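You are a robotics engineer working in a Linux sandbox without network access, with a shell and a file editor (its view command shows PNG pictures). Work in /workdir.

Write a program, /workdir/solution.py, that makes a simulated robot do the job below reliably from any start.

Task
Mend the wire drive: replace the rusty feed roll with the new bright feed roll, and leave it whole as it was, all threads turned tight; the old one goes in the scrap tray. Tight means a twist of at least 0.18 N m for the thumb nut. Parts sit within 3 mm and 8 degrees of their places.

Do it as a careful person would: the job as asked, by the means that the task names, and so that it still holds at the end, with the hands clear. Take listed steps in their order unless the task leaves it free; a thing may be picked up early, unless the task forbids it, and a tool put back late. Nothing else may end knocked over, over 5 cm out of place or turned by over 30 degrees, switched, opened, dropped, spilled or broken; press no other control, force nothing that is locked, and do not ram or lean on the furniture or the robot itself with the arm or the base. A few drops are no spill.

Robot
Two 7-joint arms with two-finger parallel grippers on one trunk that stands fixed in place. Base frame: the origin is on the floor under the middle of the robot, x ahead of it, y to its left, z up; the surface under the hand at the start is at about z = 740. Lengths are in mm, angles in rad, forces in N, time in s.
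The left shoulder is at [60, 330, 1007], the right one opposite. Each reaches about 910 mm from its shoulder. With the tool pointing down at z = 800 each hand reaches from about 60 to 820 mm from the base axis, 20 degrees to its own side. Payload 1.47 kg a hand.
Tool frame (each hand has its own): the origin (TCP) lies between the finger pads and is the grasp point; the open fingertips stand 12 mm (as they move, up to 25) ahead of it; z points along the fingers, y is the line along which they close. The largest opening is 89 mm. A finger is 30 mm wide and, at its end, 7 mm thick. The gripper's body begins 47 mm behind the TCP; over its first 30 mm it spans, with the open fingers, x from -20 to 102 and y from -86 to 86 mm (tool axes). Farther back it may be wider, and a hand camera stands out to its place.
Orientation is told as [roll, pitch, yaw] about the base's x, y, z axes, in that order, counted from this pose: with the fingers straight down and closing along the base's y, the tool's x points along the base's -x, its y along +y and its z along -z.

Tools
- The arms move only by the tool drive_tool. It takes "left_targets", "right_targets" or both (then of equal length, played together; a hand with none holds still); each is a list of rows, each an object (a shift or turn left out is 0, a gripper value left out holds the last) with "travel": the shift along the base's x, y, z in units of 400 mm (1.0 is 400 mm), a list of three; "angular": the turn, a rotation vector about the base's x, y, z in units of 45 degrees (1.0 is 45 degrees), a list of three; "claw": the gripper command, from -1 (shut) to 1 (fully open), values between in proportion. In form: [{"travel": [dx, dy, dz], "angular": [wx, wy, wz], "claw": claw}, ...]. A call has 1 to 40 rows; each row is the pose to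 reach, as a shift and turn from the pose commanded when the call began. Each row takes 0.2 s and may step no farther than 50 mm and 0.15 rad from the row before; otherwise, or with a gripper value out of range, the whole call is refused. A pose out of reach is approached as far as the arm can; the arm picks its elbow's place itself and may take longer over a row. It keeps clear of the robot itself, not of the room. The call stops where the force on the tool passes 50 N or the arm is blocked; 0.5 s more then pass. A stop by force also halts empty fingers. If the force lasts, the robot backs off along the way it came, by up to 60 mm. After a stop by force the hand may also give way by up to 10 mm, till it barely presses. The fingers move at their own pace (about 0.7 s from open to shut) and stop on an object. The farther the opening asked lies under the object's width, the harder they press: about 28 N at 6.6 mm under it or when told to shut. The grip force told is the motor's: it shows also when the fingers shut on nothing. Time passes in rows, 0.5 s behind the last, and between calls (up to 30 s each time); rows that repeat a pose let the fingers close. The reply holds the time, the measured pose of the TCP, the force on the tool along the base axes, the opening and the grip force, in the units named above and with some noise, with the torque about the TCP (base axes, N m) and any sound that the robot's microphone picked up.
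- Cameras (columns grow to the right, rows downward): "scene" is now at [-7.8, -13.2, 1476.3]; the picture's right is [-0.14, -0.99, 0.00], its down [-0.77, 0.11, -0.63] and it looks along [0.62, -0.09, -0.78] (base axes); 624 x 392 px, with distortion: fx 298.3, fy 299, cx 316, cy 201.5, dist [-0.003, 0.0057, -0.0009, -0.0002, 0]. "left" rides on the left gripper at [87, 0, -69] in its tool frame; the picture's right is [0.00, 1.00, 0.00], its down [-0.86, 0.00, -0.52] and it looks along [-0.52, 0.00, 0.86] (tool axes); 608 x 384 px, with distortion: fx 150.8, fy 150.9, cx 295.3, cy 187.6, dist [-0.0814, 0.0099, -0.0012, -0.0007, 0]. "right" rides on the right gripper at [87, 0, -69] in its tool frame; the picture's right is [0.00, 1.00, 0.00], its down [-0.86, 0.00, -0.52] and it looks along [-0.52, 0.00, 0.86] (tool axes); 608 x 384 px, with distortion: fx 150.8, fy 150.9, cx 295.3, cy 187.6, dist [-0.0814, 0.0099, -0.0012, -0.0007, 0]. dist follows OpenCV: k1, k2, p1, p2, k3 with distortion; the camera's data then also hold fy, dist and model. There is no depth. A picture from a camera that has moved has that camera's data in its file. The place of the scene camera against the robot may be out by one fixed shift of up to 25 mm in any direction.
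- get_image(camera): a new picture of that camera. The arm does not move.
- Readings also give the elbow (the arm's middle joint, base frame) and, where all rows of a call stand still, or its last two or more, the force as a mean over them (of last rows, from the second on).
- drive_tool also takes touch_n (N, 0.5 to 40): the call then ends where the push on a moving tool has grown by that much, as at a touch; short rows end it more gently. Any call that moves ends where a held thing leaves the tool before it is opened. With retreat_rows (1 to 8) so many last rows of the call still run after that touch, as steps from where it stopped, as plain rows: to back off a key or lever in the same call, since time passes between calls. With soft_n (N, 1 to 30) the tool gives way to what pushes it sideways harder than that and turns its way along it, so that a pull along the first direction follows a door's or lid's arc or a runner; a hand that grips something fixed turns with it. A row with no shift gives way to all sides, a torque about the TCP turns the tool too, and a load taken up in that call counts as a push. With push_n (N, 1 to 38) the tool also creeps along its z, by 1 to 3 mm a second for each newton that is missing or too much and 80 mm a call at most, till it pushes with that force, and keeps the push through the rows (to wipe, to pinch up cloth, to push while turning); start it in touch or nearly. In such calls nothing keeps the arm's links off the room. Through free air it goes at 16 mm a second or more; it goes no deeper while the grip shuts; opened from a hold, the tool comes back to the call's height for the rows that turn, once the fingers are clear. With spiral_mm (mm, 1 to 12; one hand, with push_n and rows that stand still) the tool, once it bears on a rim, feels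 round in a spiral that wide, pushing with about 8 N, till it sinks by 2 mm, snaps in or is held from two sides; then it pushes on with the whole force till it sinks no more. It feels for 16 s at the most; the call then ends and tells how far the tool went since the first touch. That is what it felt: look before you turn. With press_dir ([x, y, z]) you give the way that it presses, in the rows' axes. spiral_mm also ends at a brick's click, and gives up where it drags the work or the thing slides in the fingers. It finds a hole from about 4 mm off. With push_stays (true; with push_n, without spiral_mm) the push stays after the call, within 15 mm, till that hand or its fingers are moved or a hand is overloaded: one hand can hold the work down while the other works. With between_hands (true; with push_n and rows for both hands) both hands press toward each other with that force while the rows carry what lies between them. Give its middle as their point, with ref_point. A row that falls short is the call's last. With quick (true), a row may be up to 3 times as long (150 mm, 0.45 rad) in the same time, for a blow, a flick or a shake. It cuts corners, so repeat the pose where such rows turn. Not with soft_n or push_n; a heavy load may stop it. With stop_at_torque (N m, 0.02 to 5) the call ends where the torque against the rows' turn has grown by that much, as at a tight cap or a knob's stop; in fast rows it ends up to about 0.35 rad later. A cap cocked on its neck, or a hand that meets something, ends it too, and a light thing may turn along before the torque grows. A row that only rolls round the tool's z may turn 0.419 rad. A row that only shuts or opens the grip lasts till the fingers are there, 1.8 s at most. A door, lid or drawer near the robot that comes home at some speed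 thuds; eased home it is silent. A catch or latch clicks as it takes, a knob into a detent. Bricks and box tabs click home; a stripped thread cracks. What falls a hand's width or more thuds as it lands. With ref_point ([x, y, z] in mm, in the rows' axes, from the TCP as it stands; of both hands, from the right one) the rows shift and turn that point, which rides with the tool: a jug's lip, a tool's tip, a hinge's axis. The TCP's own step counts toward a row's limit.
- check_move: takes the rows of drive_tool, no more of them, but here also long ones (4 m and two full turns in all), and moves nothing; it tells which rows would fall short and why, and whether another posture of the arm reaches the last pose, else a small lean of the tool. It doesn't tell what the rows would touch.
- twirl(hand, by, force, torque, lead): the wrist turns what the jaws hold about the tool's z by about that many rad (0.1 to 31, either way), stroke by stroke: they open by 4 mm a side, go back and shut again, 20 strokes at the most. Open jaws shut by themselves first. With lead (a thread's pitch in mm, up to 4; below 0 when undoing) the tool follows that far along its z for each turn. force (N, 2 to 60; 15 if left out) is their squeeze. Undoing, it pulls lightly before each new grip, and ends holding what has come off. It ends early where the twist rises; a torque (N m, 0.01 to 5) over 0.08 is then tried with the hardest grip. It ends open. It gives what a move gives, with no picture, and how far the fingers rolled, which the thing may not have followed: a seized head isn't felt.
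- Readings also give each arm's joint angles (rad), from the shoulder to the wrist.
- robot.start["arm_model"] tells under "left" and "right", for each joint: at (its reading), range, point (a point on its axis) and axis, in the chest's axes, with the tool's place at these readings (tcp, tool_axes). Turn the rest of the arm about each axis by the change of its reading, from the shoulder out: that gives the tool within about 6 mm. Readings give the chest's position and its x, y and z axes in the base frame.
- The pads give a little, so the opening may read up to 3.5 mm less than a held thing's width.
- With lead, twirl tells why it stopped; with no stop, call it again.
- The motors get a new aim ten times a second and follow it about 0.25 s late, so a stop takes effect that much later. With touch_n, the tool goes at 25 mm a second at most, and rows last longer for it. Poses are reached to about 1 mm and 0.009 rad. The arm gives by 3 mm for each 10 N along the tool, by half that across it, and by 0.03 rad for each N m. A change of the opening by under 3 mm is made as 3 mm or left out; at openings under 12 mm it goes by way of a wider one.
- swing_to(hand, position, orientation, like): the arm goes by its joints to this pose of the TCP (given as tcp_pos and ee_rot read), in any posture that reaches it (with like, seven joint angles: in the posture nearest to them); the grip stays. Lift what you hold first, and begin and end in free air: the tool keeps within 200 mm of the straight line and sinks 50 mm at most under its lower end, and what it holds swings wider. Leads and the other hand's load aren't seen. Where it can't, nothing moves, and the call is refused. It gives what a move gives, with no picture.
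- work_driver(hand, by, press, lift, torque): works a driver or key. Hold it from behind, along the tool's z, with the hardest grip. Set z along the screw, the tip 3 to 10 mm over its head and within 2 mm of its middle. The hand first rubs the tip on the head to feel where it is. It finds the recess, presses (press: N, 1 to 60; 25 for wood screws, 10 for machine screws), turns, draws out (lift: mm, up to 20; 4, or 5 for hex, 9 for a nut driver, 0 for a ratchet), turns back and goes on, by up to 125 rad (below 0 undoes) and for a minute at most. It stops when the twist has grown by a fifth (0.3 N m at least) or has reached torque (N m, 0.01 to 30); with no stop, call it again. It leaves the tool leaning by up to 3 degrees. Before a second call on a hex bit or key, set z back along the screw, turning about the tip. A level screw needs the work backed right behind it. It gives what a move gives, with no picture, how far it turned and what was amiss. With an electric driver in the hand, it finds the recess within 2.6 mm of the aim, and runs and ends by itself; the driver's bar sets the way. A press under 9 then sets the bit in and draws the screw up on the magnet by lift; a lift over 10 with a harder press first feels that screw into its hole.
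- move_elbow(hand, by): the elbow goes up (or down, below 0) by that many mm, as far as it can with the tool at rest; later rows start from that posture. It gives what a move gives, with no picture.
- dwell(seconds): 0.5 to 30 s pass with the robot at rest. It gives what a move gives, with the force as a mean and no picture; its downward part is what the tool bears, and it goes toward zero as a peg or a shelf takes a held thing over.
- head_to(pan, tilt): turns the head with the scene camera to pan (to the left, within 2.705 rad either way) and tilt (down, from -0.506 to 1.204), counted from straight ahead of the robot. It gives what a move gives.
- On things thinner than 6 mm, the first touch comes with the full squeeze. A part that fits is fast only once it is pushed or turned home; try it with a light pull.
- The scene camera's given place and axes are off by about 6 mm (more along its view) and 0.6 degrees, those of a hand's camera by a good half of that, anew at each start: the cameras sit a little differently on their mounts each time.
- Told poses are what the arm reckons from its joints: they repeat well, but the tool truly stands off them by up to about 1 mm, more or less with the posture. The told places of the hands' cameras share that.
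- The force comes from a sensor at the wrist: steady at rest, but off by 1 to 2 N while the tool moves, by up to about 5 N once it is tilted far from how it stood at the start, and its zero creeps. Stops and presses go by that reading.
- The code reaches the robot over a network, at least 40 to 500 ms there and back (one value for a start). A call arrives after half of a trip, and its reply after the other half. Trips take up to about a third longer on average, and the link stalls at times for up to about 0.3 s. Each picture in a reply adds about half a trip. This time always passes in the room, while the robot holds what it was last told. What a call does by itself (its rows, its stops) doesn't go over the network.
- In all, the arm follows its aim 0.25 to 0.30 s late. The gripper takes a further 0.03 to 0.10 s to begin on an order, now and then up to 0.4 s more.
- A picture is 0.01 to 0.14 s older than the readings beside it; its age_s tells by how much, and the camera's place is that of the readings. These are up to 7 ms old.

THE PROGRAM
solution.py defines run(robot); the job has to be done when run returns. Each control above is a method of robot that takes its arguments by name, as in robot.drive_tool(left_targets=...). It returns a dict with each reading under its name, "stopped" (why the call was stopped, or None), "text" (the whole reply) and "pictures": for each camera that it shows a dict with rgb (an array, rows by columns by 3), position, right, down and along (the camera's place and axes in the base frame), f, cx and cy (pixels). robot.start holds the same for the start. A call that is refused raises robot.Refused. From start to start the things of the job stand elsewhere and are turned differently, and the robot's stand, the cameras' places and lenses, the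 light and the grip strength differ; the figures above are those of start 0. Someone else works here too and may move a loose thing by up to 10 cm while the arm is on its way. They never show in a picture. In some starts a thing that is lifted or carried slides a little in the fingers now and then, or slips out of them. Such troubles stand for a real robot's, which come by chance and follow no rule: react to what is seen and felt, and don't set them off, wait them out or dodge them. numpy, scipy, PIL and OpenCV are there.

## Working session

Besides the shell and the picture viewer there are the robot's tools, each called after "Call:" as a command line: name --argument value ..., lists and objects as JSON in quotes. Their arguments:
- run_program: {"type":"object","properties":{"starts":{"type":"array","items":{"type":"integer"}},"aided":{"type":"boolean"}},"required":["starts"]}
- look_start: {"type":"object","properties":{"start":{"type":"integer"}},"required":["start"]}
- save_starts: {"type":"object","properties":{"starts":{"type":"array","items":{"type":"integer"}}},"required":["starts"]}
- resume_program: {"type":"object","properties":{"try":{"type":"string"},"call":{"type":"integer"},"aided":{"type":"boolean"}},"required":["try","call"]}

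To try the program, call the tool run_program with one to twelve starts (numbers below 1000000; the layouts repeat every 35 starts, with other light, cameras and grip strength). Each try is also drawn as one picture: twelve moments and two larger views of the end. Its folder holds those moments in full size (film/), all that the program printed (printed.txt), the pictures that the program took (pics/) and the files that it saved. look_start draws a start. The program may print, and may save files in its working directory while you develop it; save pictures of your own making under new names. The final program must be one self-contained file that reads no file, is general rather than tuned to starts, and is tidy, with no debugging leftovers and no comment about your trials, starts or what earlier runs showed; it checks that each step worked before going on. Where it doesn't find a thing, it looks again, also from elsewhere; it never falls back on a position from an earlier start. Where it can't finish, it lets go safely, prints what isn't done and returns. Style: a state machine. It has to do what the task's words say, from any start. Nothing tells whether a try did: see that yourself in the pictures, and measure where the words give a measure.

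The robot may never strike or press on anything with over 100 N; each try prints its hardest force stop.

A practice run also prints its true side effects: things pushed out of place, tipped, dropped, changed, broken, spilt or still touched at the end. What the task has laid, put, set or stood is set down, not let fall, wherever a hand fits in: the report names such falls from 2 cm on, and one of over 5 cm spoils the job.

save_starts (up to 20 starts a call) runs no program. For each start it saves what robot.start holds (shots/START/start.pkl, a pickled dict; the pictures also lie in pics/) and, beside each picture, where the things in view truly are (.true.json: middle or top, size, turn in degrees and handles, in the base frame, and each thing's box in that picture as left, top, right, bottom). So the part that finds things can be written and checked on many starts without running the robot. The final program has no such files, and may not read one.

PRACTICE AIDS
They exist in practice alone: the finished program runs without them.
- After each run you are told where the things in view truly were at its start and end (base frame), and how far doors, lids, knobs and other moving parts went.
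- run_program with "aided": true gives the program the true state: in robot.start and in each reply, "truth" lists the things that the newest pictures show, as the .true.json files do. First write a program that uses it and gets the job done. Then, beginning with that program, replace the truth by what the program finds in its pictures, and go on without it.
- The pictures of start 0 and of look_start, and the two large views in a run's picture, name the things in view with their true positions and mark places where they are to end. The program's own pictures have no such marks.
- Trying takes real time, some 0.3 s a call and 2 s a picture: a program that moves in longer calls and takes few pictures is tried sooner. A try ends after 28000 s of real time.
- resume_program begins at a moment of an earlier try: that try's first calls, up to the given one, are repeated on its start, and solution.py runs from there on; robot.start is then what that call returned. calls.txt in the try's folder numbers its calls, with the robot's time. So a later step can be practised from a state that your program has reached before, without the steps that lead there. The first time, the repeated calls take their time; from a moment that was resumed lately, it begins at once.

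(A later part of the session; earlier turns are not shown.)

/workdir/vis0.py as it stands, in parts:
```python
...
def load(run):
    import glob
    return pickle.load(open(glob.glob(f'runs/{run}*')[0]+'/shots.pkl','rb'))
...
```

```bash
cd /workdir && cat src/d_job.py
```

```text
# -------------------------------------------------------------------------------------- the job

PITCH = 1.25 / (2 * np.pi)      # of the nuts' thread, for each rad
TIGHT = 0.30                    # N m aimed at
TIGHT_ENOUGH = 0.22             # N m: what the task asks, and the sensor's noise
LOOK_HEIGHT = 55                # above the grasp, for the last look at a part
TRIES = 5                       # for each step


class State(Enum):
    LOCATE = auto()
    SURVEY = auto()
    NEXT = auto()
    UNSCREW = auto()
    TAKE_OFF = auto()
    FIND = auto()
    SEARCH = auto()
    PICK = auto()
    LAY = auto()
    SCRAP = auto()
    SEAT = auto()
    SCREW = auto()
    SNAP = auto()
    RECOVER = auto()
    FINISH = auto()
    END = auto()


class Job:
    """The state machine. Each state is the method of its name, which returns the next state."""

    def __init__(self, robot):
        self.link = Link(robot)
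        self.hands = [Hand(self.link, 'left'), Hand(self.link, 'right')]
        self.worker = self.hand = self.hands[0]     # the hand that works on the drive, and the one in use
        self.drive = self.tray = None               # their poses
        self.guard = Part('finger guard', GUARD, (GUARD_X, 0))
        self.nuts = [Part(f'{side} thumb nut', NUT, (0, y)) for side, y in zip(('left', 'right'), AXLES)]
        self.parts = [self.guard, *self.nuts]
        self.steps = []                             # (part, where it has to go) still to do
        self.bad_spots = []
        self.felt_axles = {}
        self.failures = 0

    def run(self):
        state = State.LOCATE
        while state is not State.END:
            try:
                state = getattr(self, state.name.lower())()
            except Trouble as trouble:
                print(f'{state.name}: {trouble}')
                self.failures += 1
                if isinstance(trouble, Dropped):
                    part, self.hand.load = self.hand.load, None
                    part.place, part.pose = Place.TABLE, np.append(self.hand.position[:2], part.pose[2])
                if state is State.FINISH or self.failures > 2 * TRIES:
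                    state = State.END
                else:
                    state = State.RECOVER
        self.report()

    # What the states share.

    @property
    def part(self):
        return self.steps[0][0]

    def home(self, part):
        """The pose of a part's place on the drive."""
        return np.append(self.drive[:2] + turned(part.home, self.drive[2]), self.drive[2])

    def obstacles(self, but=None):
        boxes = [box.at(self.drive, TABLE) for box in DRIVE_BODY + LEAFLET]
        if self.tray is not None:
            boxes.append(TRAY.at(self.tray, TABLE))
        if self.guard.place is Place.DRIVE:
            boxes.append(GUARD.body.at(self.home(self.guard), TABLE + GUARD.seat))
        return boxes + [part.kind.body.at(part.pose, TABLE)
                        for part in self.parts if part.place is Place.TABLE and part is not but]

    def travel(self, point, z, yaw, opening=None):
        """Take the hand in use somewhere, over the top of the drive."""
        top = GUARD.seat + GUARD.body.top if self.guard.place is Place.DRIVE else DRIVE_BODY[-1].top
        cruise = TABLE + top + (self.hand.load.kind.hang if self.hand.load else 26) + 14
        self.hand.travel(point, z, yaw, cruise, opening)

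    def use(self, hand):
        if hand is not self.hand:
            self.withdraw()
            self.hand = hand

    def withdraw(self):
        """Take the hand in use clear of the work and park it."""
        hand = self.hand
        if not hand.parked:
            self.travel((420, 280 * hand.side), 960, hand.side * QUARTER)
            hand.park()

    def hand_for(self, point, wanted):
        """The wanted hand if it reaches the point easily, else the one that reaches it best."""
        if wanted.spare_reach(point) > 20:
            return wanted
        return max(self.hands, key=lambda hand: hand.spare_reach(point))

    def hand_for_goal(self):
        return self.hand_for(self.tray, self.worker) if self.steps[0][1] is Place.TRAY else self.worker

    def grasp_yaw(self, part):
        """The yaw at which the hand in use has the most room to take a part from the table."""
        hand, kind = self.hand, part.kind
        usual = hand.side * QUARTER
        if kind.round:
            yaws = usual + np.arange(-12, 13) * np.pi / 12
        else:
            yaws = part.pose[2] + usual + np.arange(-2, 3) * np.pi
        obstacles = self.obstacles(but=part)

        def merit(yaw):
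            boxes = [box.at([*part.pose[:2], yaw], TABLE + kind.hang) for box in hand_boxes(kind.opening)]
            return min(clearance(boxes, obstacles), 15) - 2 * abs(yaw - usual)
        return max((yaw for yaw in yaws if hand.can_turn_to(yaw, part.pose)), key=merit)

    def free_spot(self, part, hands):
        """The free pose on the table that is nearest to the hand and that all these hands reach."""
        obstacles, kind = self.obstacles(but=part) + self.bad_spots, part.kind
        spots = self.drive[:2] + turned(grid((-130, 0), (170, 380), 15).reshape(-1, 2), self.drive[2])
        for spot in sorted(spots, key=lambda spot: gap(spot, self.hand.aim)):
            pose = np.append(spot, self.drive[2])
            if not all(40 < hand.spare_reach(spot) < 430 for hand in hands):
                continue
            if clearance([kind.body.at(pose, TABLE)], obstacles) < 55:
                continue
            if all(clearance([box.at(pose + [0, 0, hand.side * QUARTER], TABLE + kind.hang)
                              for box in hand_boxes(kind.opening)], obstacles) > 15 for hand in hands):
                return pose
        raise Trouble(f'there is no free spot for the {part.name}')

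    def bring(self, pose, z, yaw):
        """Take the held part's middle over a pose."""
        self.travel(pose[:2] - turned([self.hand.load_offset, 0], yaw), z, yaw)

    def sightings(self, view, part, centre, half):
        """Where a view shows a part of this kind on the table, other than its twin: (score, pose)."""
        kind = part.kind
        yaws = (0.0,) if kind.round else part.pose[2] + np.arange(-6, 6) * np.pi / 12
        found = detect(view, kind.blobs, centre, half, TABLE, yaws, self.obstacles(but=part))
        return [(score, pose) for score, pose in found if score > 0.7]

    def over_part(self, part):
        """Lower the open hand round a part that is on the drive."""
        hand, kind, home = self.hand, part.kind, self.home(part)
        z = TABLE + kind.seat + kind.hang
        self.travel(home, TABLE + max(kind.seat + kind.body.top, 116) + 34, home[2] + hand.side * QUARTER, kind.opening)
        hand.steady()
        if hand.feel_to(z, 6) and hand.position[2] > z + 2:
            raise Trouble(f'the fingers met something above the {part.name}')

    def lift_off(self, part):
        kind = part.kind
        self.hand.load_offset, part.pose = 0.0, self.home(part)
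        if self.hand.feel_to(TABLE + kind.seat + kind.hang + kind.entry + 6, 15):
            self.hand.feel_to(TABLE + kind.seat + kind.hang, 4)
            self.hand.release(Place.DRIVE)
            raise Trouble(f'the {part.name} does not come off')
        return State.NEXT

    def nut_holds(self):
        """Whether the held nut resists a light pull."""
        hand = self.hand
        start, idle = hand.aim, hand.push
        hand.line(start + [0, 0, 3.5], rest=3)
        holds = idle - hand.push > 2.5 and hand.position[2] < start[2] + 2.5
        hand.line(start)
        return holds

    def regrip(self, turn):
        """Open, turn the wrist, and shut on the nut again."""
        rows = turning_rows(0, turn)
        self.hand.drive([row(opening=NUT.opening), *rows, rows[-1], row(turn=turn, opening=0)], turn=turn)

    # The states.

    def locate(self):
        """Find the drive and the tray roughly, with the scene camera."""
        self.link.call('dwell', seconds=0.5)
        for hand in self.hands:
            hand.park()
        self.drive = self.tray = None
        for aim in (None, (0, 0.85), (-0.4, 0.85), (0.4, 0.85), (0, 1.1)):
            if aim:
                self.link.call('head_to', pan=aim[0], tilt=aim[1])
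            view = View(self.link.picture('scene'))
            drives = detect(view, DRIVE_BLOBS, (600, 0), (300, 450), TABLE, np.arange(-5, 6) / 10, step=4)
            trays = detect(view, TRAY_BLOBS, (550, 0), (330, 600), TABLE, step=4)
            if drives and drives[0][0] > 0.8:
                self.drive = drives[0][1]
            if trays and trays[0][0] > 0.8:
                self.tray = trays[0][1]
            if self.drive is not None and self.tray is not None:
                self.worker = self.hand = max(self.hands, key=lambda hand: hand.spare_reach(self.drive))
                return State.SURVEY
        raise Trouble('the drive or the scrap tray is not to be seen')

    def survey(self):
        """Look at the drive from all sides: its exact pose, which roll is rusty, where the new one lies."""
        hand, side = self.hand, self.hand.side
        self.travel(self.drive[:2] + [-75, 60 * side], 955, self.drive[2] + 0.2 * side, 89)
        views = [hand.look()]
        drives = detect(views[0], DRIVE_BLOBS, self.drive, (90, 90), TABLE, self.drive[2] + np.arange(-6, 7) / 25)
        if not drives or drives[0][0] < 0.8:
            raise Trouble('the hand camera does not see the drive')
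        self.drive = drives[0][1]
        for quarters, x, y in ((0, -60, -40), (1, -8, 0), (2, -8, 0), (3, -8, 0)):
            self.travel(self.drive[:2] + turned([x, y * side], self.drive[2]), TABLE + 190,
                        self.drive[2] + quarters * side * QUARTER)
            views.append(hand.look())
        self.drive, hand.mount, quality = calibrate(views, self.drive)
        if quality < 0.7:
            raise Trouble('the pictures of the drive do not agree')

        def rustiness(y):
            front = lifted(self.drive[:2] + turned(grid((-17, y), (1, 7), 1), self.drive[2]), TABLE + 77)
            return sum(view.channel('rust', front).mean() for view in views[:2])
        sound_y, rusty_y = sorted(AXLES, key=rustiness)
        if rustiness(rusty_y) < 0.1 + 2 * rustiness(sound_y):
            raise Trouble('neither roll looks rusty')
        bridge, spacer = Part('axle bridge', BRIDGE, (0, 0)), Part('spacer', SPACER, (0, rusty_y))
        rusty, new = Part('rusty roll', RUSTY_ROLL, (0, rusty_y)), Part('new roll', BRIGHT_ROLL, (0, rusty_y))
        cover = [self.guard, *self.nuts, bridge, spacer]
        self.parts = [*cover, rusty, new]
        seen = [entry for view in views for entry in self.sightings(view, new, (540, self.drive[1]), (280, 480))]
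        new.place, new.pose = Place.TABLE, max(seen, key=lambda entry: entry[0])[1]
        self.steps = ([(part, Place.TABLE) for part in cover] + [(rusty, Place.TRAY)]
                      + [(part, Place.DRIVE) for part in [new, *reversed(cover)]])
        self.failures = 0
        return State.NEXT

    def next(self):
        """Decide what the first open step needs now."""
        part, goal = self.steps[0]
        if part.place is goal:
            print(f'{part.name}: to the {goal.name.lower()}, done')
            self.steps.pop(0)
            self.failures = 0
            return State.NEXT if self.steps else State.FINISH
        if part.place is Place.DRIVE:
            self.use(self.worker)
            return State.UNSCREW if part.kind is NUT else State.TAKE_OFF
        if part.place is Place.TABLE:
            return State.FIND
        if goal is Place.TABLE or self.hand is not self.hand_for_goal():
            return State.LAY
        return State.SCRAP if goal is Place.TRAY else State.SEAT

    def take_off(self):
        self.over_part(self.part)
        self.hand.grasp(self.part)
        return self.lift_off(self.part)

    def unscrew(self):
        """Centre on a nut by two grips at right angles, turn it until it is free, and lift it off."""
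        hand, nut = self.hand, self.part
        self.over_part(nut)
        hand.grasp(nut)
        first, across = hand.position[:2], turned([0, 1], hand.yaw)
        self.regrip(hand.side * QUARTER)
        axle = hand.position[:2] + across * np.dot(first - hand.position[:2], across)
        self.felt_axles[nut] = axle
        hand.line(np.append(axle, hand.aim[2]), opening=NUT.opening)
        for _ in range(14):
            low, high = hand.wrist_limits()
            self.regrip(low - hand.yaw)
            rise = (high - low) * PITCH
            rows = turning_rows(0, high - low, (0, rise))
            hand.drive(rows + rows[-1:] * 2, (0, 0, rise), high - low)
            if not self.nut_holds():
                return self.lift_off(nut)
        hand.release(Place.DRIVE)
        raise Trouble(f'the {nut.name} does not come loose')

    def find(self):
        """Look at a part on the table from close above, following it if it has been moved."""
        part = self.part
        for _ in range(5):
            self.use(self.hand_for(part.pose, self.hand_for_goal()))
            hand, yaw = self.hand, self.grasp_yaw(part)
            self.travel(part.pose, TABLE + part.kind.hang + LOOK_HEIGHT, yaw, part.kind.opening)
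            view = hand.look()
            seen = self.sightings(view, part, part.pose, (130, 130))
            if not seen:
                break
            nearest = min(seen, key=lambda entry: gap(entry[1], part.pose) - 100 * entry[0])[1]
            pose, quality = measure(view, part.kind, nearest, TABLE)
            moved = gap(pose, part.pose) > 12 or (not part.kind.round and abs(pose[2] - part.pose[2]) > 0.12)
            part.pose = pose
            if not moved:
                if quality < 0.5:
                    break
                return State.PICK
        return State.SEARCH

    def search(self):
        raise Trouble(f'the {self.part.name} is not to be found')

    def pick(self):
        hand, part = self.hand, self.part
        kind, z = part.kind, TABLE + part.kind.hang
        yaw = hand.yaw if kind.round else hand.yaw + wrapped(part.pose[2] + QUARTER - hand.yaw, np.pi)
        self.travel(part.pose, TABLE + kind.body.top + 32, yaw)
        if hand.feel_to(z, 5) and hand.position[2] > z + 2:
            raise Trouble(f'the fingers met something above the {part.name}')
        hand.grasp(part)
        hand.load_offset = turned(part.pose[:2] - hand.position[:2], -yaw)[0]
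        return State.NEXT

    def lay(self):
        """Set the held part down on the table, within the reach of the hand that takes it next."""
        hand, part = self.hand, self.part
        pose = self.free_spot(part, {hand, self.hand_for_goal()})
        z = TABLE + part.kind.hang
        self.bring(pose, z + 25, pose[2] + hand.side * QUARTER)
        if not hand.feel_to(z - 8, 3) or hand.position[2] > z + 8:
            self.bad_spots.append(disc(30, 0, 15).at(pose, TABLE))
            raise Trouble(f'the {part.name} did not meet the table where it should')
        part.pose = pose
        hand.release(Place.TABLE)
        return State.NEXT

    def scrap(self):
        """Set the held roll down in the middle of the tray."""
        hand = self.hand
        yaw, z = hand.side * QUARTER, TABLE + TRAY_FLOOR + self.part.kind.hang
        for _ in range(4):
            self.bring(self.tray, TABLE + 160, yaw)
            trays = detect(hand.look(), TRAY_BLOBS, self.tray, (150, 150), TABLE, np.arange(-3, 3) * np.pi / 6, step=3)
            if not trays or trays[0][0] < 0.7:
                break
            moved, self.tray = gap(trays[0][1], self.tray), trays[0][1]
            if self.hand_for_goal() is not hand:
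                return State.NEXT
            if moved < 20:
                self.bring(self.tray, z + 35, yaw)
                if not hand.feel_to(z - 8, 3) or hand.position[2] > z + 10:
                    raise Trouble('the roll did not meet the floor of the tray')
                hand.release(Place.TRAY)
                return State.NEXT
        raise Trouble('the scrap tray is not where it was')

    def seat(self):
        """Lower the held part onto its axle or pins, feeling round where it bears on them."""
        hand, part = self.hand, self.part
        kind, home = part.kind, self.home(part)
        z = TABLE + kind.seat + kind.hang
        self.bring(home, z + kind.entry + 10, home[2] + hand.side * QUARTER)
        if kind is NUT:
            z += 7.5
            self.bring(home, hand.aim[2], hand.wrist_limits()[1])
        hand.steady()
        for _ in range(3):
            hand.feel_to(z - 6, 4)
            if hand.position[2] < z + 2.2:
                break
            hand.press(7, spiral_mm=5)
        if hand.position[2] > z + 2.2:
            raise Trouble(f'the {part.name} does not go into place')
        if kind is NUT:
            return State.SCREW
        if kind is GUARD:
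            return State.SNAP
        hand.release(Place.DRIVE)
        return State.NEXT

    def screw(self):
        """Start the seated nut on its thread, run it down and tighten it."""
        hand, nut = self.hand, self.part
        for attempt in range(3):
            low, high = hand.wrist_limits()
            if attempt:
                self.regrip(high - hand.yaw)
            hand.press(4, turning_rows(0, low - hand.yaw), low - hand.yaw)
            if self.nut_holds():
                break
        else:
            raise Trouble(f'the {nut.name} does not take its thread')
        for _ in range(12):
            low, high = hand.wrist_limits()
            self.regrip(high - hand.yaw)
            sink = (low - high) * PITCH
            if hand.drive(turning_rows(0, low - high, (0, sink)), (0, 0, sink), low - high, stop_at_torque=0.15):
                break
        else:
            raise Trouble(f'the {nut.name} does not come down on the bridge')
        self.regrip(np.mean(hand.wrist_limits()) - hand.yaw)
        twists = []
        while len(twists) < 14 and sum(twist >= TIGHT for twist in twists) < 2:
            hand.drive([row(turn=-0.08)], turn=-0.08)
            twists.append(hand.reading('ft_torque')[2])
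        print(f'{nut.name}: tightened with {max(twists):.2f} N m')
        hand.release(Place.DRIVE)
        return State.NEXT

    def snap(self):
        """Press the seated guard until it snaps onto its pins."""
        hand = self.hand
        for force in (30, 34, 38):
            if 'snap' in hand.press(force):
                hand.release(Place.DRIVE)
                return State.NEXT
            hand.grip(GUARD.opening)
            hand.grip(0)
        raise Trouble('the guard does not snap home')

    def recover(self):
        """Get the hand free after a trouble, to try the step again or to give up."""
        if not self.steps:
            return State.LOCATE if self.failures < TRIES else State.FINISH
        self.hand.feel_to(max(self.hand.aim[2], TABLE + 180), 20)
        if self.hand.load:
            return State.LAY
        return State.NEXT if self.failures < TRIES else State.FINISH

    def finish(self):
        if self.drive is not None:
            self.withdraw()
        return State.END

    def report(self):
        if len(self.parts) < 4:
            print('Not done: the drive was not found, and nothing was touched.')
        for part, goal in self.steps:
            print(f'Not done: {part.name} to the {goal.name.lower()}.')


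def run(robot):
    Job(robot).run()
```

```bash
cd /workdir && tail -60 runs/015_start12/log.txt | cut -c1-420
```

```text
   pose [472.01 -98.76  -0.  ]
## PICK rusty roll
260 L t472  2r d[  0.3   0.4 -36. ] a0.00 -> [472.5, -98.1, 785.5] [-0.023, 0.054, 1.665] F [0.3, 0.2, -0.3] Tz -0.01 w 52.5 j7 0.0 
261 L t474  5r d[  0.   0. -19.] a0.00 touch_n=5 -> [472.4, -98.4, 767.1] [-0.023, 0.054, 1.665] F [0.1, 0.1, 0.0] Tz -0.01 w 52.5 j7 0.0 
262 L t475  1r d[0. 0. 0.] a0.00 c0 -> [472.9, -98.5, 767.1] [-0.023, 0.054, 1.665] F [0.1, 0.0, -0.1] Tz -0.02 w 36.8 j7 0.0 
   offset -0.26
## SCRAP rusty roll
263 L t477  4r d[  0.   0. 135.] a0.00 -> [472.5, -98.6, 901.9] [-0.023, 0.054, 1.663] F [0.0, -0.1, -1.2] Tz -0.01 w 36.8 j7 -0.0 
264 L t478  5r d[130.  39.   0.] a0.00 -> [580.9, -66.0, 901.9] [-0.023, 0.054, 1.665] F [-0.1, 0.2, -1.9] Tz -0.01 w 36.8 j7 -0.3 left hand out of reach, approached as far as the arm can: row 4 (row 4: joint 1 at its end (1 is at the shoulder); short by 23.0 mm and 0.0 rad)
265 L t479  2r d[21.1  6.3  0.1] a0.00 -> [583.7, -64.2, 901.8] [-0.023, 0.054, 1.665] F [0.1, 0.1, -1.5] Tz -0.01 w 36.8 j7 -0.3 left hand out of reach, approached as far as the arm can: row 1 (row 1: joint 1 at its end (1 is at the shoulder); short by 19.0 mm and 0.0 rad)
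266 L t480  2r d[18.3  4.5  0.2] a0.00 -> [585.7, -63.4, 901.5] [-0.023, 0.054, 1.665] F [0.1, -0.2, -1.1] Tz -0.01 w 36.8 j7 -0.3 left hand out of reach, approached as far as the arm can: row 1 (row 1: joint 1 at its end (1 is at the shoulder); short by 16.0 mm and 0.0 rad)
!! TROUBLE the left hand does not get to [602. -60. 902.]
## RECOVER rusty roll
267 L t482  5r d[ 0.   0.  18.5] a0.00 touch_n=20 -> [587.1, -62.0, 909.7] [-0.024, 0.063, 1.674] F [-0.2, 0.1, -1.1] Tz -0.01 w 36.8 j7 -0.3 left hand out of reach, approached as far as the arm can: row 3 (row 3: joint 1 at its end (1 is at the shoulder); short by 4.0 mm and 0.0 rad)
## LAY rusty roll
268 L t483  4r d[-114.   -35.5  -18. ] a-0.00 -> [472.3, -96.7, 892.2] [-0.023, 0.063, 1.672] F [0.2, 0.2, -1.3] Tz -0.01 w 36.8 j7 -0.0 
269 L t485  2r d[-0.6 -2.2  9.8] a0.00 -> [472.2, -99.1, 901.1] [-0.023, 0.063, 1.674] F [0.1, 0.0, -1.3] Tz -0.02 w 36.8 j7 -0.0 
270 L t486  4r d[   0.    0. -110.] a0.00 -> [472.1, -99.3, 791.5] [-0.024, 0.063, 1.672] F [0.1, 0.1, -1.2] Tz -0.02 w 36.8 j7 0.0 
271 L t489  9r d[  0.   0. -33.] a0.00 touch_n=3 -> [472.3, -100.0, 767.2] [-0.022, 0.063, 1.672] F [0.0, -0.1, 0.0] Tz -0.01 w 36.8 j7 0.0 stopped in row 9 (left hand): TOUCH
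272 L t490  1r d[0. 0. 0.] a0.00 c52 -> [472.3, -100.0, 767.1] [-0.022, 0.063, 1.672] F [0.0, 0.2, 0.0] Tz -0.02 w 52.5 j7 0.0 
## FIND rusty roll
273 L t491  3r d[-0.  -0.3 54.8] a0.00 c52 -> [471.9, -99.6, 822.2] [-0.024, 0.063, 1.672] F [0.1, 0.3, -0.2] Tz -0.01 w 52.5 j7 0.0 
274 PIC left
     T [('bright', [618.0, 233.0, 817.0], -90.0, 0), ('bright', [417.0, 251.0, 747.0], -2.0, 0), ('rusty ', [472.0, -99.0, 747.0], -84.0, 0)]
   pose [ 472.61 -100.04   -0.  ]
## PICK rusty roll
275 L t493  2r d[  0.9  -0.9 -36. ] a0.00 -> [473.0, -100.6, 785.6] [-0.022, 0.063, 1.672] F [0.1, 0.1, 0.0] Tz -0.01 w 52.5 j7 0.0 
276 L t494  5r d[  0.   0. -19.] a0.00 touch_n=5 -> [472.9, -101.2, 767.0] [-0.022, 0.063, 1.672] F [-0.2, 0.1, 0.1] Tz -0.01 w 52.5 j7 0.0 
277 L t496  1r d[0. 0. 0.] a0.00 c0 -> [472.9, -101.2, 767.2] [-0.022, 0.063, 1.672] F [0.2, 0.0, 0.1] Tz -0.02 w 36.8 j7 0.0 
   offset 1.16
## SCRAP rusty roll
278 L t497  4r d[  0.   0. 135.] a0.00 -> [473.3, -101.0, 902.1] [-0.022, 0.063, 1.672] F [0.1, 0.0, -1.3] Tz -0.01 w 36.8 j7 -0.0 
279 L t499  5r d[129.4  38.9   0. ] a0.00 -> [581.3, -67.1, 901.8] [-0.022, 0.063, 1.672] F [-0.1, 0.1, -1.1] Tz -0.01 w 36.8 j7 -0.3 left hand out of reach, approached as far as the arm can: row 4 (row 4: joint 1 at its end (1 is at the shoulder); short by 22.0 mm and 0.0 rad)
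280 L t500  2r d[20.7  5.9  0.2] a0.00 -> [584.2, -66.3, 901.4] [-0.022, 0.063, 1.672] F [-0.2, 0.2, -1.5] Tz -0.02 w 36.8 j7 -0.3 left hand out of reach, approached as far as the arm can: row 1 (row 1: joint 1 at its end (1 is at the shoulder); short by 19.0 mm and 0.0 rad)
281 L t501  2r d[17.8  5.1  0.6] a0.00 -> [585.9, -65.1, 901.7] [-0.022, 0.063, 1.672] F [-0.2, 0.1, -1.1] Tz -0.01 w 36.8 j7 -0.3 left hand out of reach, approached as far as the arm can: row 1 (row 1: joint 1 at its end (1 is at the shoulder); short by 16.0 mm and 0.0 rad)
!! TROUBLE the left hand does not get to [602. -61. 902.]
## RECOVER rusty roll
282 L t502  5r d[ 0.   0.  18.3] a0.00 touch_n=20 -> [586.8, -63.6, 909.6] [-0.022, 0.063, 1.681] F [-0.1, 0.3, -1.3] Tz -0.01 w 36.8 j7 -0.3 left hand out of reach, approached as far as the arm can: row 3 (row 3: joint 1 at its end (1 is at the shoulder); short by 4.0 mm and 0.0 rad)
## LAY rusty roll
283 L t504  4r d[-114.2  -35.2  -18. ] a-0.00 -> [472.5, -98.5, 891.3] [-0.026, 0.063, 1.681] F [-0.1, -0.1, -1.2] Tz -0.02 w 36.8 j7 -0.0 
284 L t505  2r d[-0.8 -1.8 10.7] a0.00 -> [471.5, -100.8, 902.2] [-0.026, 0.063, 1.681] F [0.0, 0.2, -1.2] Tz -0.01 w 36.8 j7 -0.0 
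285 L t507  4r d[   0.    0. -110.] a0.00 -> [471.8, -100.2, 792.3] [-0.026, 0.063, 1.679] F [0.2, 0.3, -1.1] Tz -0.02 w 36.8 j7 0.0 
286 L t509  9r d[  0.   0. -33.] a0.00 touch_n=3 -> [472.0, -100.3, 767.1] [-0.026, 0.063, 1.681] F [0.2, -0.4, 0.2] Tz 0.0 w 36.8 j7 0.0 stopped in row 9 (left hand): TOUCH
287 L t510  1r d[0. 0. 0.] a0.00 c52 -> [472.0, -100.3, 767.1] [-0.026, 0.063, 1.681] F [0.1, 0.0, -0.1] Tz -0.01 w 52.5 j7 0.0 
## FIND rusty roll
288 L t512  3r d[ 0.   1.2 54.9] a0.00 c52 -> [471.4, -99.8, 822.5] [-0.026, 0.063, 1.679] F [0.1, 0.1, -0.3] Tz -0.01 w 52.5 j7 0.0 
289 PIC left
     T [('bright', [618.0, 233.0, 817.0], -90.0, 0), ('bright', [417.0, 251.0, 747.0], -2.0, 0), ('rusty ', [472.0, -98.0, 747.0], -83.0, 0)]
   pose [472.21 -99.27  -0.  ]
## PICK rusty roll
290 L t513  2r d[  0.5  -0.2 -36. ] a0.00 -> [472.1, -99.5, 786.0] [-0.026, 0.063, 1.681] F [0.2, 0.1, -0.2] Tz -0.02 w 52.5 j7 0.0 
291 L t515  5r d[  0.   0. -19.] a0.00 touch_n=5 -> [472.5, -99.6, 767.3] [-0.026, 0.063, 1.681] F [-0.3, 0.2, -0.2] Tz 0.0 w 52.5 j7 0.0 
292 L t517  1r d[0. 0. 0.] a0.00 c0 -> [472.9, -99.5, 767.3] [-0.026, 0.063, 1.681] F [-0.3, 0.1, -0.2] Tz -0.01 w 37.1 j7 0.0 
   offset 0.23
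## SCRAP rusty roll
293 L t518  4r d[  0.   0. 135.] a0.00 -> [471.8, -99.5, 902.6] [-0.026, 0.063, 1.681] F [-0.1, -0.1, -1.5] Tz -0.02 w 37.1 j7 -0.0 
294 L t520  5r d[129.8  39.    0. ] a0.00 -> [591.5, -62.7, 901.9] [-0.026, 0.064, 1.687] F [-0.1, 0.2, -1.2] Tz -0.02 w 37.1 j7 -0.3 left hand out of reach, approached as far as the arm can: row 4 (row 4: joint 1 at its end (1 is at the shoulder); short by 12.0 mm and 0.0 rad)
295 L t521  2r d[10.5  2.5  0.1] a0.00 -> [593.6, -60.9, 902.2] [-0.024, 0.065, 1.688] F [-0.2, 0.2, -1.2] Tz -0.01 w 37.1 j7 -0.3 left hand out of reach, approached as far as the arm can: row 1 (row 1: joint 1 at its end (1 is at the shoulder); short by 8.0 mm and 0.0 rad)
296 L t522  2r d[ 8.4  0.7 -0.2] a0.00 -> [596.4, -60.6, 902.2] [-0.026, 0.07, 1.688] F [-0.5, -0.6, -0.8] Tz -0.01 w 37.1 j7 -0.3 left hand out of reach, approached as far as the arm can: row 1 (row 1: joint 1 at its end (1 is at the shoulder); short by 6.0 mm and 0.0 rad)
!! TROUBLE the left hand does not get to [602. -60. 902.]
```

```bash
cd /workdir && head -70 runs/015_start3/log.txt | cut -c1-520
```

```text
## LOCATE 
1 R t1 dwell -> [342.1, -190.1, 1124.0] [-0.002, 0.002, 0.003] F [0.0, 0.0, 0.0] Tz 0.0 w 88.8 j7 -2.4 
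2 L t4 swing_to -> [329.4, 319.8, 1079.1] [0.004, -0.002, 1.571] F [0.0, 0.0, 0.1] Tz 0.01 w 88.8 j7 -1.0 
3 R t6 swing_to -> [329.5, -320.5, 1079.6] [0.002, 0.004, -1.569] F [0.2, 0.4, 0.1] Tz 0.01 w 88.8 j7 -1.0 
4 PIC scene
## SURVEY 
5 R t10 11r d[ 271.  212. -125.] a1.37 c89 -> [601.0, -107.6, 955.0] [-0.004, 0.0, -0.201] F [-0.3, 0.1, 0.3] Tz 0.01 w 88.8 j7 -2.1 
6 R t11  2r d[0. 0. 0.] a-0.00 c89 -> [600.8, -107.7, 955.2] [-0.004, 0.0, -0.203] F [-0.3, 0.4, 0.2] Tz 0.01 w 88.8 j7 -2.1 
7 PIC right
8 R t13  4r d[  5.  94. -25.] a0.20 -> [605.9, -13.8, 929.8] [-0.002, -0.002, 0.001] F [-0.5, 0.3, 0.3] Tz 0.0 w 88.8 j7 -2.2 
9 PIC right
10 R t15  5r d[ 52. -40.   0.] a-0.48 -> [657.5, -54.3, 929.8] [-0.002, 0.002, -0.483] F [-0.2, 0.1, -0.1] Tz 0.0 w 88.8 j7 -1.9 
11 R t16  4r d[0. 0. 0.] a-1.09 -> [658.3, -54.3, 930.2] [0.0, 0.0, -1.574] F [-0.3, 0.1, -0.2] Tz 0.01 w 88.8 j7 -0.8 
12 PIC right
13 R t18  3r d[0. 0. 0.] a-0.28 -> [658.3, -54.1, 929.7] [-0.002, 0.0, -1.854] F [-0.3, 0.2, -0.3] Tz 0.01 w 88.8 j7 -0.5 
14 R t20  5r d[0. 0. 0.] a-1.29 -> [657.8, -53.7, 929.7] [0.0, 0.0, 3.14] F [-0.4, 0.1, 0.1] Tz 0.0 w 88.8 j7 0.8 
15 PIC right
16 R t21  4r d[0. 0. 0.] a-0.28 -> [658.3, -54.1, 929.9] [0.0, 0.0, 2.864] F [-0.4, 0.3, -0.2] Tz 0.0 w 88.8 j7 1.0 
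17 R t23  5r d[0. 0. 0.] a-1.29 -> [658.3, -54.2, 930.0] [-0.002, 0.0, 1.571] F [-0.3, 0.4, -0.1] Tz 0.0 w 88.8 j7 2.3 
18 PIC right
   drive [667.17 -49.2    0.  ] mount [-3.17  1.61  1.83] [-0.1  -0.15 -0.01] new [ 528.  -115.2    0. ] rusty (0, -33.0)
## TAKE_OFF finger guard
19 R t28  4r d[1.2 4.8 0. ] a0.30 c36 -> [658.8, -49.2, 930.1] [-0.002, 0.0, 1.869] F [0.0, 0.2, -0.2] Tz 0.01 w 35.6 j7 2.0 
20 R t31  8r d[0. 0. 0.] a2.85 -> [659.1, -49.4, 930.3] [-0.002, 0.003, -1.569] F [-0.4, 0.1, 0.1] Tz 0.01 w 35.6 j7 -0.7 
21 R t32  2r d[ 0.  0. -6.] a0.00 c36 -> [659.4, -49.3, 924.1] [-0.002, 0.003, -1.571] F [0.0, 0.3, 0.2] Tz 0.02 w 35.6 j7 -0.7 
22 R t34  7r d[  0.    0.  -25.5] a0.00 touch_n=6 -> [659.7, -49.6, 898.3] [-0.002, 0.004, -1.572] F [-0.2, 0.1, -0.2] Tz 0.02 w 35.6 j7 -0.7 
23 R t35  1r d[0. 0. 0.] a0.00 c0 -> [659.8, -49.4, 898.0] [0.0, 0.004, -1.571] F [0.5, 0.5, 0.0] Tz 0.03 w 16.0 j7 -0.7 
24 R t37  6r d[ 0.  0. 21.] a0.00 touch_n=15 -> [659.1, -49.2, 919.7] [-0.002, 0.004, -1.571] F [-0.3, 0.3, -0.7] Tz 0.01 w 16.0 j7 -0.7 heard: pop
## LAY finger guard
25 R t38  2r d[ 0. -0. 14.] a0.00 -> [659.7, -49.3, 933.5] [-0.002, 0.004, -1.572] F [-0.3, 0.3, -0.8] Tz 0.01 w 16.0 j7 -0.7 
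26 R t40  5r d[-137.1  104.9    0. ] a0.00 -> [521.8, 55.8, 933.5] [-0.002, 0.004, -1.571] F [-0.3, 0.1, -0.6] Tz 0.0 w 16.0 j7 -0.3 
27 R t42  4r d[   0.    0. -110.] a0.00 -> [522.0, 56.0, 823.7] [-0.002, 0.004, -1.571] F [-0.4, 0.1, -0.6] Tz 0.0 w 16.0 j7 -0.3 
28 R t44  9r d[  0.   0. -33.] a0.00 touch_n=3 -> [522.3, 56.1, 797.8] [-0.002, 0.002, -1.571] F [-0.2, 0.0, -0.3] Tz 0.0 w 16.0 j7 -0.3 stopped in row 9 (right hand): TOUCH
29 R t45  1r d[0. 0. 0.] a0.00 c36 -> [522.3, 56.1, 797.8] [-0.002, 0.002, -1.571] F [-0.3, 0.0, 0.2] Tz 0.0 w 36.0 j7 -0.3 
## UNSCREW left thumb nut
30 R t47  4r d[  0.   -0.  103.2] a0.00 -> [521.8, 55.9, 900.9] [-0.002, 0.004, -1.571] F [-0.2, 0.3, 0.0] Tz 0.0 w 36.0 j7 -0.3 
31 R t48  5r d[145.1 -71.9   0. ] a0.00 c39 -> [647.0, -7.4, 900.3] [0.002, 0.004, -1.571] F [-0.6, 0.5, 0.1] Tz 0.0 w 39.2 j7 -0.6 right hand out of reach, approached as far as the arm can: row 4 (row 4: joint 1 at its end (1 is at the shoulder); short by 22.0 mm and 0.0 rad)
32 R t49  2r d[20.2 -8.8  0.7] a0.00 c39 -> [649.1, -9.3, 901.0] [0.004, 0.004, -1.573] F [-0.5, 0.5, -0.2] Tz 0.0 w 39.2 j7 -0.6 right hand out of reach, approached as far as the arm can: row 1 (row 1: joint 1 at its end (1 is at the shoulder); short by 19.0 mm and 0.0 rad)
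33 R t50  2r d[18.1 -6.9  0. ] a0.00 c39 -> [650.8, -10.3, 901.0] [0.004, 0.004, -1.571] F [-0.6, 0.4, 0.2] Tz 0.0 w 39.2 j7 -0.6 right hand out of reach, approached as far as the arm can: row 1 (row 1: joint 1 at its end (1 is at the shoulder); short by 17.0 mm and 0.0 rad)
!! TROUBLE the right hand does not get to [667. -16. 901.]
## RECOVER left thumb nut
34 R t52  5r d[ 0.  0. 19.] a0.00 touch_n=20 -> [651.9, -12.8, 908.2] [0.005, 0.003, -1.579] F [-0.2, 0.2, 0.0] Tz 0.0 w 39.2 j7 -0.6 right hand out of reach, approached as far as the arm can: row 3 (row 3: joint 1 at its end (1 is at the shoulder); short by 4.0 mm and 0.0 rad)
## UNSCREW left thumb nut
35 R t52  2r d[ 16.4  -5.9 -19. ] a0.00 c39 -> [657.8, -16.0, 902.1] [0.005, 0.012, -1.588] F [-0.3, 0.3, 0.1] Tz 0.0 w 39.2 j7 -0.6 right hand out of reach, approached as far as the arm can: row 1 (row 1: joint 1 at its end (1 is at the shoulder); short by 17.0 mm and 0.0 rad)
36 R t53  2r d[ 9.4 -0.2 -1.1] a0.00 c39 -> [659.2, -16.5, 902.5] [0.005, 0.012, -1.588] F [-0.2, 0.2, -0.1] Tz 0.01 w 39.2 j7 -0.6 right hand out of reach, approached as far as the arm can: row 1 (row 1: joint 1 at its end (1 is at the shoulder); short by 9.0 mm and 0.0 rad)
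37 R t54  2r d[ 8.   0.3 -1.5] a0.00 c39 -> [659.0, -16.5, 902.2] [0.005, 0.012, -1.588] F [-0.1, 0.2, -0.1] Tz 0.01 w 39.2 j7 -0.6 right hand out of reach, approached as far as the arm can: row 1 (row 1: joint 1 at its end (1 is at the shoulder); short by 7.0 mm and 0.0 rad)
!! TROUBLE the right hand does not get to [667. -16. 901.]
## RECOVER left thumb nut
38 R t56  5r d[ 0.   0.  17.8] a0.00 touch_n=20 -> [660.1, -18.2, 908.8] [0.005, 0.012, -1.588] F [-0.3, 0.3, 0.2] Tz 0.0 w 39.2 j7 -0.6 right hand out of reach, approached as far as the arm can: row 3 (row 3: joint 1 at its end (1 is at the shoulder); short by 4.0 mm and 0.0 rad)
## UNSCREW left thumb nut
39 R t56  2r d[  8.2   0.3 -26. ] a0.00 c39 -> [667.0, -18.8, 887.3] [0.009, 0.014, -1.596] F [-0.2, 0.3, 0.0] Tz 0.0 w 39.2 j7 -0.6 right hand out of reach, approached as far as the arm can: row 1 (row 1: joint 1 at its end (1 is at the shoulder); short by 5.0 mm and 0.0 rad)
40 R t57  2r d[0.2 2.6 6.7] a0.00 c39 -> [667.3, -18.7, 889.8] [0.007, 0.014, -1.597] F [-0.2, 0.5, 0.0] Tz 0.0 w 39.2 j7 -0.6 right hand out of reach, approached as far as the arm can: row 1 (row 1: joint 1 at its end (1 is at the shoulder); short by 5.0 mm and 0.0 rad)
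41 R t58  2r d[-0.1  2.5  4.2] a0.00 c39 -> [666.2, -18.4, 893.1] [0.009, 0.014, -1.597] F [-0.2, 0.4, -0.1] Tz 0.0 w 39.2 j7 -0.6 
!! TROUBLE the right hand does not get to [667. -16. 894.]
## RECOVER left thumb nut
42 R t60  7r d[ 0.   0.  26.9] a0.00 touch_n=20 -> [666.9, -20.4, 900.5] [0.016, 0.021, -1.597] F [-0.1, 0.3, -0.3] Tz 0.0 w 39.2 j7 -0.6 right hand out of reach, approached as far as the arm can: row 3 (row 3: joint 1 at its end (1 is at the shoulder); short by 4.0 mm and 0.0 rad)
## UNSCREW left thumb nut
43 R t61  2r d[  1.    2.2 -26. ] a0.00 c39 -> [667.7, -17.4, 874.7] [0.017, 0.021, -1.597] F [-0.3, 0.1, -0.2] Tz 0.0 w 39.2 j7 -0.6 
44 R t62  2r d[-0.5  1.2 19.3] a0.00 c39 -> [667.3, -18.7, 893.3] [0.016, 0.021, -1.606] F [-0.3, 0.5, -0.1] Tz 0.0 w 39.2 j7 -0.6 
45 R t63  2r d[-0.1  2.5  0.7] a0.00 c39 -> [667.3, -18.8, 893.3] [0.016, 0.021, -1.606] F [-0.3, 0.6, 0.0] Tz -0.01 w 39.2 j7 -0.6 right hand out of reach, approached as far as the arm can: row 1 (row 1: joint 1 at its end (1 is at the shoulder); short by 4.0 mm and 0.0 rad)
!! TROUBLE the right hand does not get to [667. -16. 894.]
## RECOVER left thumb nut
46 R t64  7r d[ 0.   0.  26.7] a0.00 touch_n=20 -> [667.9, -19.8, 901.3] [0.016, 0.021, -1.606] F [-0.3, 0.3, 0.1] Tz 0.0 w 39.2 j7 -0.6 right hand out of reach, approached as far as the arm can: row 3 (row 3: joint 1 at its end (1 is at the shoulder); short by 4.0 mm and 0.0 rad)
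## UNSCREW left thumb nut
47 R t66  2r d[ -0.1   2.6 -26. ] a0.00 c39 -> [667.8, -16.8, 875.1] [0.016, 0.021, -1.606] F [-0.4, 0.2, 0.0] Tz 0.0 w 39.2 j7 -0.6 
48 R t67  2r d[-0.6  0.6 18.9] a0.00 c39 -> [667.0, -16.8, 893.9] [0.016, 0.021, -1.606] F [-0.2, 0.3, 0.0] Tz 0.0 w 39.2 j7 -0.6 
49 R t68  2r d[0.1 0.5 0.1] a0.03 -> [666.0, -16.9, 893.7] [0.016, 0.021, -1.606] F [-0.6, 0.2, 0.0] Tz 0.01 w 39.2 j7 -0.6 
50 R t69  2r d[0.9 0.6 0.2] a0.03 -> [666.1, -17.1, 893.9] [0.016, 0.021, -1.597] F [-0.5, -0.2, 0.2] Tz 0.01 w 39.2 j7 -0.6 
51 R t70  5r d[  0.   0. -20.] a0.00 touch_n=6 -> [665.7, -17.8, 873.6] [0.016, 0.021, -1.597] F [0.0, 0.2, 0.1] Tz 0.01 w 39.2 j7 -0.6 
52 R t72  1r d[0. 0. 0.] a0.00 c0 -> [667.4, -17.9, 874.2] [0.019, 0.023, -1.599] F [4.2, 2.0, 0.3] Tz -0.01 w 27.2 j7 -0.6 
```

```bash
cd /workdir && python3 -c "
import pickle,numpy as np
s=pickle.load(open('shots/0/start.pkl','rb'))
import pprint; pprint.pprint(s['arm_model'],width=200)
print(s.keys())
"; cat shots/0/pics/*scene*.true.json | head -c 5000
```

```text
{'left': {'at': [1.45473, -0.69778, -0.81891, 2.11307, -0.48956, 1.55073, -2.3623],
          'axis': [[0.0, 0.0, -1.0], [0.9933, 0.1158, 0.0], [0.0744, -0.6383, -0.7662], [0.6136, 0.635, -0.4694], [-0.7117, 0.7022, 0.0195], [0.7023, 0.7118, 0.0009], [-0.0011, -0.0002, 1.0]],
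          'point': [[60.0, 330.0, 0.0], [60.0, 330.0, 0.0], [38.2, 517.0, 224.5], [79.5, 494.2, 247.5], [349.7, 278.6, 309.3], [349.7, 278.6, 309.3], [403.9, 225.3, 212.3]],
          'range': [[-3.05433, 3.05433], [-2.02458, 2.05949], [-3.05433, 3.05433], [-0.05236, 3.15905], [-3.05433, 3.05433], [-1.65806, 3.10669], [-3.05433, 3.05433]],
          'slides': [False, False, False, False, False, False, False],
          'tcp': [404.1, 225.3, 62.5],
          'tool_axes': [[-1.0, -0.0006, -0.0011], [-0.0006, 1.0, 0.0002], [0.0011, 0.0002, -1.0]]},
 'right': {'at': [0.99746, -0.45745, -0.34488, 2.02528, -0.15045, 1.54985, -2.45358],
           'axis': [[0.0, 0.0, 1.0], [-0.8401, 0.5425, 0.0], [-0.2396, -0.371, 0.8972], [-0.626, 0.7654, 0.1493], [0.7719, 0.6354, -0.0204], [-0.6355, 0.7721, -0.0006], [0.0009, -0.0001, -1.0]],
           'point': [[60.0, -330.0, 0.0], [60.0, -330.0, 0.0], [-10.2, -438.7, 262.9], [28.8, -411.1, 284.7], [301.7, -201.4, 354.3], [301.7, -201.4, 354.3], [360.5, -153.1, 257.4]],
           'range': [[-3.05433, 3.05433], [-2.02458, 2.05949], [-3.05433, 3.05433], [-0.05236, 3.15905], [-3.05433, 3.05433], [-1.65806, 3.10669], [-3.05433, 3.05433]],
           'slides': [False, False, False, False, False, False, False],
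           'tcp': [360.6, -153.1, 107.6],
           'tool_axes': [[-1.0, -0.0007, -0.0009], [-0.0007, 1.0, -0.0001], [0.0009, -0.0001, -1.0]]}}
dict_keys(['stopped', 'text', 'clock', 'left_tcp_pos', 'left_ee_rot', 'left_wrist_force', 'left_ft_torque', 'left_width', 'left_grip_force', 'left_joint angles', 'left_elbow', 'right_tcp_pos', 'right_ee_rot', 'right_wrist_force', 'right_ft_torque', 'right_width', 'right_grip_force', 'right_joint angles', 'right_elbow', 'chest position', 'chest axes', 'head pan, tilt', 'pictures', 'arm_model'])
{"time_s": 0.0, "things": [{"name": "bright feed roll", "centre": [618.0, 83.0, 817.0], "size": [37.0, 37.0, 14.0], "yaw": -90.0, "tilt": 0, "foot_top_z": [810.0, 824.0], "box": [249, 171, 263, 180]}, {"name": "bright feed roll", "centre": [487.0, 140.0, 747.0], "size": [37.0, 37.0, 14.0], "yaw": -28.0, "tilt": 0, "foot_top_z": [740.0, 754.0], "box": [235, 220, 248, 233]}, {"name": "axle bridge", "centre": [618.0, 50.0, 841.0], "size": [90.0, 24.0, 9.0], "yaw": -90.0, "tilt": 0, "foot_top_z": [836.0, 845.0], "box": [251, 164, 282, 173]}, {"name": "thumb nut", "centre": [618.0, 83.0, 853.0], "size": [27.0, 27.0, 15.0], "yaw": -90.0, "tilt": 0, "foot_top_z": [845.0, 860.0], "box": [249, 161, 259, 170]}, {"name": "thumb nut", "centre": [618.0, 17.0, 853.0], "size": [27.0, 27.0, 15.0], "yaw": -90.0, "tilt": 0, "foot_top_z": [845.0, 860.0], "box": [272, 159, 282, 168]}, {"name": "finger guard", "centre": [610.0, 50.0, 865.0], "size": [192.0, 64.0, 50.0], "yaw": -90.0, "tilt": 0, "foot_top_z": [840.0, 890.0], "box": [231, 152, 300, 174]}, {"name": "rusty feed roll", "centre": [618.0, 17.0, 817.0], "size": [37.0, 37.0, 14.0], "yaw": -90.0, "tilt": 0, "foot_top_z": [810.0, 824.0], "box": [272, 167, 285, 178]}, {"name": "scrap", "top": [588.0, -210.0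, 744.0], "size": [114.0, 94.0], "yaw": -90.0}, {"name": "scrap tray", "centre": [588.0, -210.0, 755.0], "size": [120.0, 100.0, 30.0], "yaw": -90.0, "tilt": 0, "foot_top_z": [740.0, 770.0], "box": [332, 169, 375, 201]}]}
```

```bash
cd /workdir && cat > kin.py <<'E'
import pickle,numpy as np
from scipy.spatial.transform import Rotation as R
from scipy.optimize import least_squares
np.set_printoptions(precision=2,suppress=True,linewidth=200)
S=pickle.load(open('/workdir/shots/0/start.pkl','rb'))
def fk(side,q):
    m=S['arm_model'][side]; Rm=np.eye(3); t=np.zeros(3); pts=[]
    for a,p,q0,qi in zip(m['axis'],m['point'],m['at'],q):
        a=np.array(a);p=np.array(p); pts.append(Rm@p+t+[0,0,1007])
        r=R.from_rotvec(a/np.linalg.norm(a)*(qi-q0)).as_matrix()
        t=t+Rm@(p-r@p); Rm=Rm@r
    return Rm@m['tcp']+t+[0,0,1007], Rm@np.array(m['tool_axes']).T, np.array(pts)
E
python3 - <<'E'
import sys; sys.path.insert(0,'/workdir')
from kin import *
import core
for run in ('015_start3','015_start12','015_start0'):
    sh=pickle.load(open(f'/workdir/runs/{run}/shots.pkl','rb'))
    print(run)
    for s in sh[:16]:
        h=s['cam']
        if h=='scene': h='left'
        r=s['read']; q=r[h+'_joint angles']
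        print(s['n'],h,r[h+'_tcp_pos'],np.array(q),r[h+'_elbow'],fk(h,q)[0])
E
```

```text
015_start3
4 left [329.6, 319.7, 1079.5] [ 1.03 -0.94 -0.57  2.29 -0.45  1.7  -0.96] [-23.0, 525.0, 1216.2] [ 329.69  320.11 1079.57]
7 right [600.8, -107.7, 955.2] [ 2.69 -0.73 -1.94  1.51 -0.69  1.37 -2.14] [271.0, -376.9, 1212.1] [ 600.84 -107.48  955.2 ]
9 right [605.9, -13.8, 929.8] [ 3.   -0.89 -2.03  1.29 -0.78  1.42 -2.22] [305.9, -317.0, 1174.0] [606.23 -14.46 929.56]
12 right [658.3, -54.3, 930.2] [ 3.06 -0.93 -2.15  1.09 -0.74  1.46 -0.81] [315.0, -306.9, 1159.0] [657.68 -54.05 929.66]
15 right [657.8, -53.7, 929.7] [ 3.06 -0.93 -2.16  1.09 -0.74  1.46  0.76] [315.1, -306.0, 1159.0] [657.8  -54.31 929.31]
18 right [658.3, -54.2, 930.0] [ 3.06 -0.93 -2.16  1.09 -0.74  1.46  2.33] [315.0, -306.9, 1159.0] [657.98 -54.51 929.89]
015_start12
4 left [330.2, 320.0, 1079.6] [ 1.03 -0.94 -0.57  2.29 -0.45  1.69 -0.97] [-24.3, 524.0, 1216.1] [ 330.19  320.34 1079.88]
8 left [560.7, 267.9, 955.1] [ 2.03 -0.75 -1.57  1.87 -0.78  1.35 -2.27] [194.9, 485.9, 1221.9] [560.77 268.06 955.13]
10 left [552.2, 164.5, 929.6] [ 2.31 -0.79 -1.65  1.84 -0.82  1.33 -2.3 ] [241.0, 452.0, 1209.1] [552.2  164.97 929.31]
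13 left [606.3, 202.1, 930.2] [ 2.47 -0.64 -1.98  1.68 -0.62  1.24 -0.98] [239.9, 411.8, 1229.1] [606.41 202.82 929.78]
16 left [606.0, 202.1, 930.0] [ 2.64 -0.48 -2.26  1.71 -0.4   1.15  0.46] [223.8, 373.0, 1251.9] [605.95 202.85 929.74]
19 left [606.0, 202.2, 929.9] [ 2.71 -0.44 -2.35  1.71 -0.34  1.13  1.99] [220.0, 362.8, 1255.9] [606.18 202.66 929.7 ]
154 left [472.2, -99.6, 821.3] [ 3.03 -1.37 -1.6   1.59 -1.37  1.53 -0.1 ] [351.0, 311.1, 1064.8] [472.25 -99.21 821.76]
169 left [471.3, -98.8, 822.2] [ 3.02 -1.31 -1.65  1.6  -1.32  1.47 -0.09] [349.1, 313.1, 1077.8] [471.36 -98.73 822.59]
184 left [471.6, -99.3, 821.7] [ 3.02 -1.26 -1.7   1.61 -1.27  1.41 -0.09] [344.8, 312.9, 1089.9] [472.35 -98.64 821.18]
199 left [471.9, -99.7, 821.9] [ 3.01 -1.34 -1.63  1.61 -1.35  1.48 -0.06] [350.0, 314.9, 1070.9] [472.08 -99.51 822.03]
214 left [472.3, -99.3, 821.6] [ 3.01 -1.27 -1.69  1.62 -1.28  1.41 -0.06] [345.9, 315.9, 1087.9] [472.78 -99.59 822.18]
229 left [471.9, -98.8, 822.4] [ 3.   -1.27 -1.68  1.64 -1.29  1.4  -0.04] [346.0, 317.9, 1087.1] [472.07 -98.62 822.85]
244 left [471.6, -99.1, 821.9] [ 2.99 -1.34 -1.62  1.64 -1.36  1.46 -0.02] [351.0, 321.0, 1070.9] [472.07 -98.16 821.39]
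259 left [472.6, -99.2, 821.3] [ 2.98 -1.35 -1.62  1.65 -1.38  1.45  0.  ] [351.1, 324.1, 1068.1] [472.55 -99.07 821.25]
274 left [471.9, -99.6, 822.2] [ 2.98 -1.35 -1.61  1.66 -1.38  1.45  0.01] [350.9, 325.0, 1068.0] [472.08 -99.5  822.35]
289 left [471.4, -99.8, 822.5] [ 2.98 -1.26 -1.69  1.66 -1.3   1.36  0.01] [345.9, 322.9, 1089.9] [471.44 -99.88 822.04]
015_start0
4 left [330.2, 319.5, 1080.2] [ 1.03 -0.94 -0.57  2.29 -0.45  1.69 -0.96] [-24.1, 525.0, 1216.1] [ 330.1   319.93 1080.17]
8 left [568.9, 104.1, 955.4] [ 2.61 -0.65 -1.89  1.66 -0.64  1.31 -2.11] [249.0, 383.9, 1230.2] [568.54 103.91 954.87]
10 left [554.5, 12.2, 930.1] [ 2.88 -0.77 -1.96  1.54 -0.73  1.33 -2.18] [283.1, 340.1, 1204.0] [554.85  12.41 930.51]
13 left [608.2, 50.1, 930.0] [ 2.95 -0.77 -2.14  1.39 -0.65  1.33 -0.78] [287.9, 329.9, 1198.9] [607.9   50.57 929.18]
16 left [608.0, 50.1, 929.5] [ 2.95 -0.76 -2.14  1.39 -0.64  1.33  0.79] [288.1, 329.8, 1199.0] [608.08  50.83 929.51]
19 left [607.7, 50.4, 929.9] [ 2.94 -0.76 -2.14  1.4  -0.64  1.32  2.36] [286.9, 330.8, 1200.0] [608.1   50.42 929.84]
152 right [367.5, -71.2, 822.1] [ 1.37  0.03 -0.67  2.48  0.04  0.64 -0.9 ] [102.2, -286.0, 1298.1] [367.62 -71.09 822.26]
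159 right [618.1, -224.5, 900.4] [ 0.86  0.52 -0.81  1.72  0.42  1.09 -1.66] [203.9, -221.0, 1242.9] [ 618.04 -224.6   900.3 ]
162 right [590.6, -218.6, 900.3] [ 0.97  0.44 -0.87  1.84  0.39  1.04 -1.63] [181.0, -224.0, 1257.9] [ 590.04 -218.53  899.51]
171 left [488.1, 140.0, 821.3] [ 1.35  0.37 -0.95  2.21  0.45  0.76 -1.48] [131.0, 207.9, 1269.0] [487.86 139.5  821.45]
```

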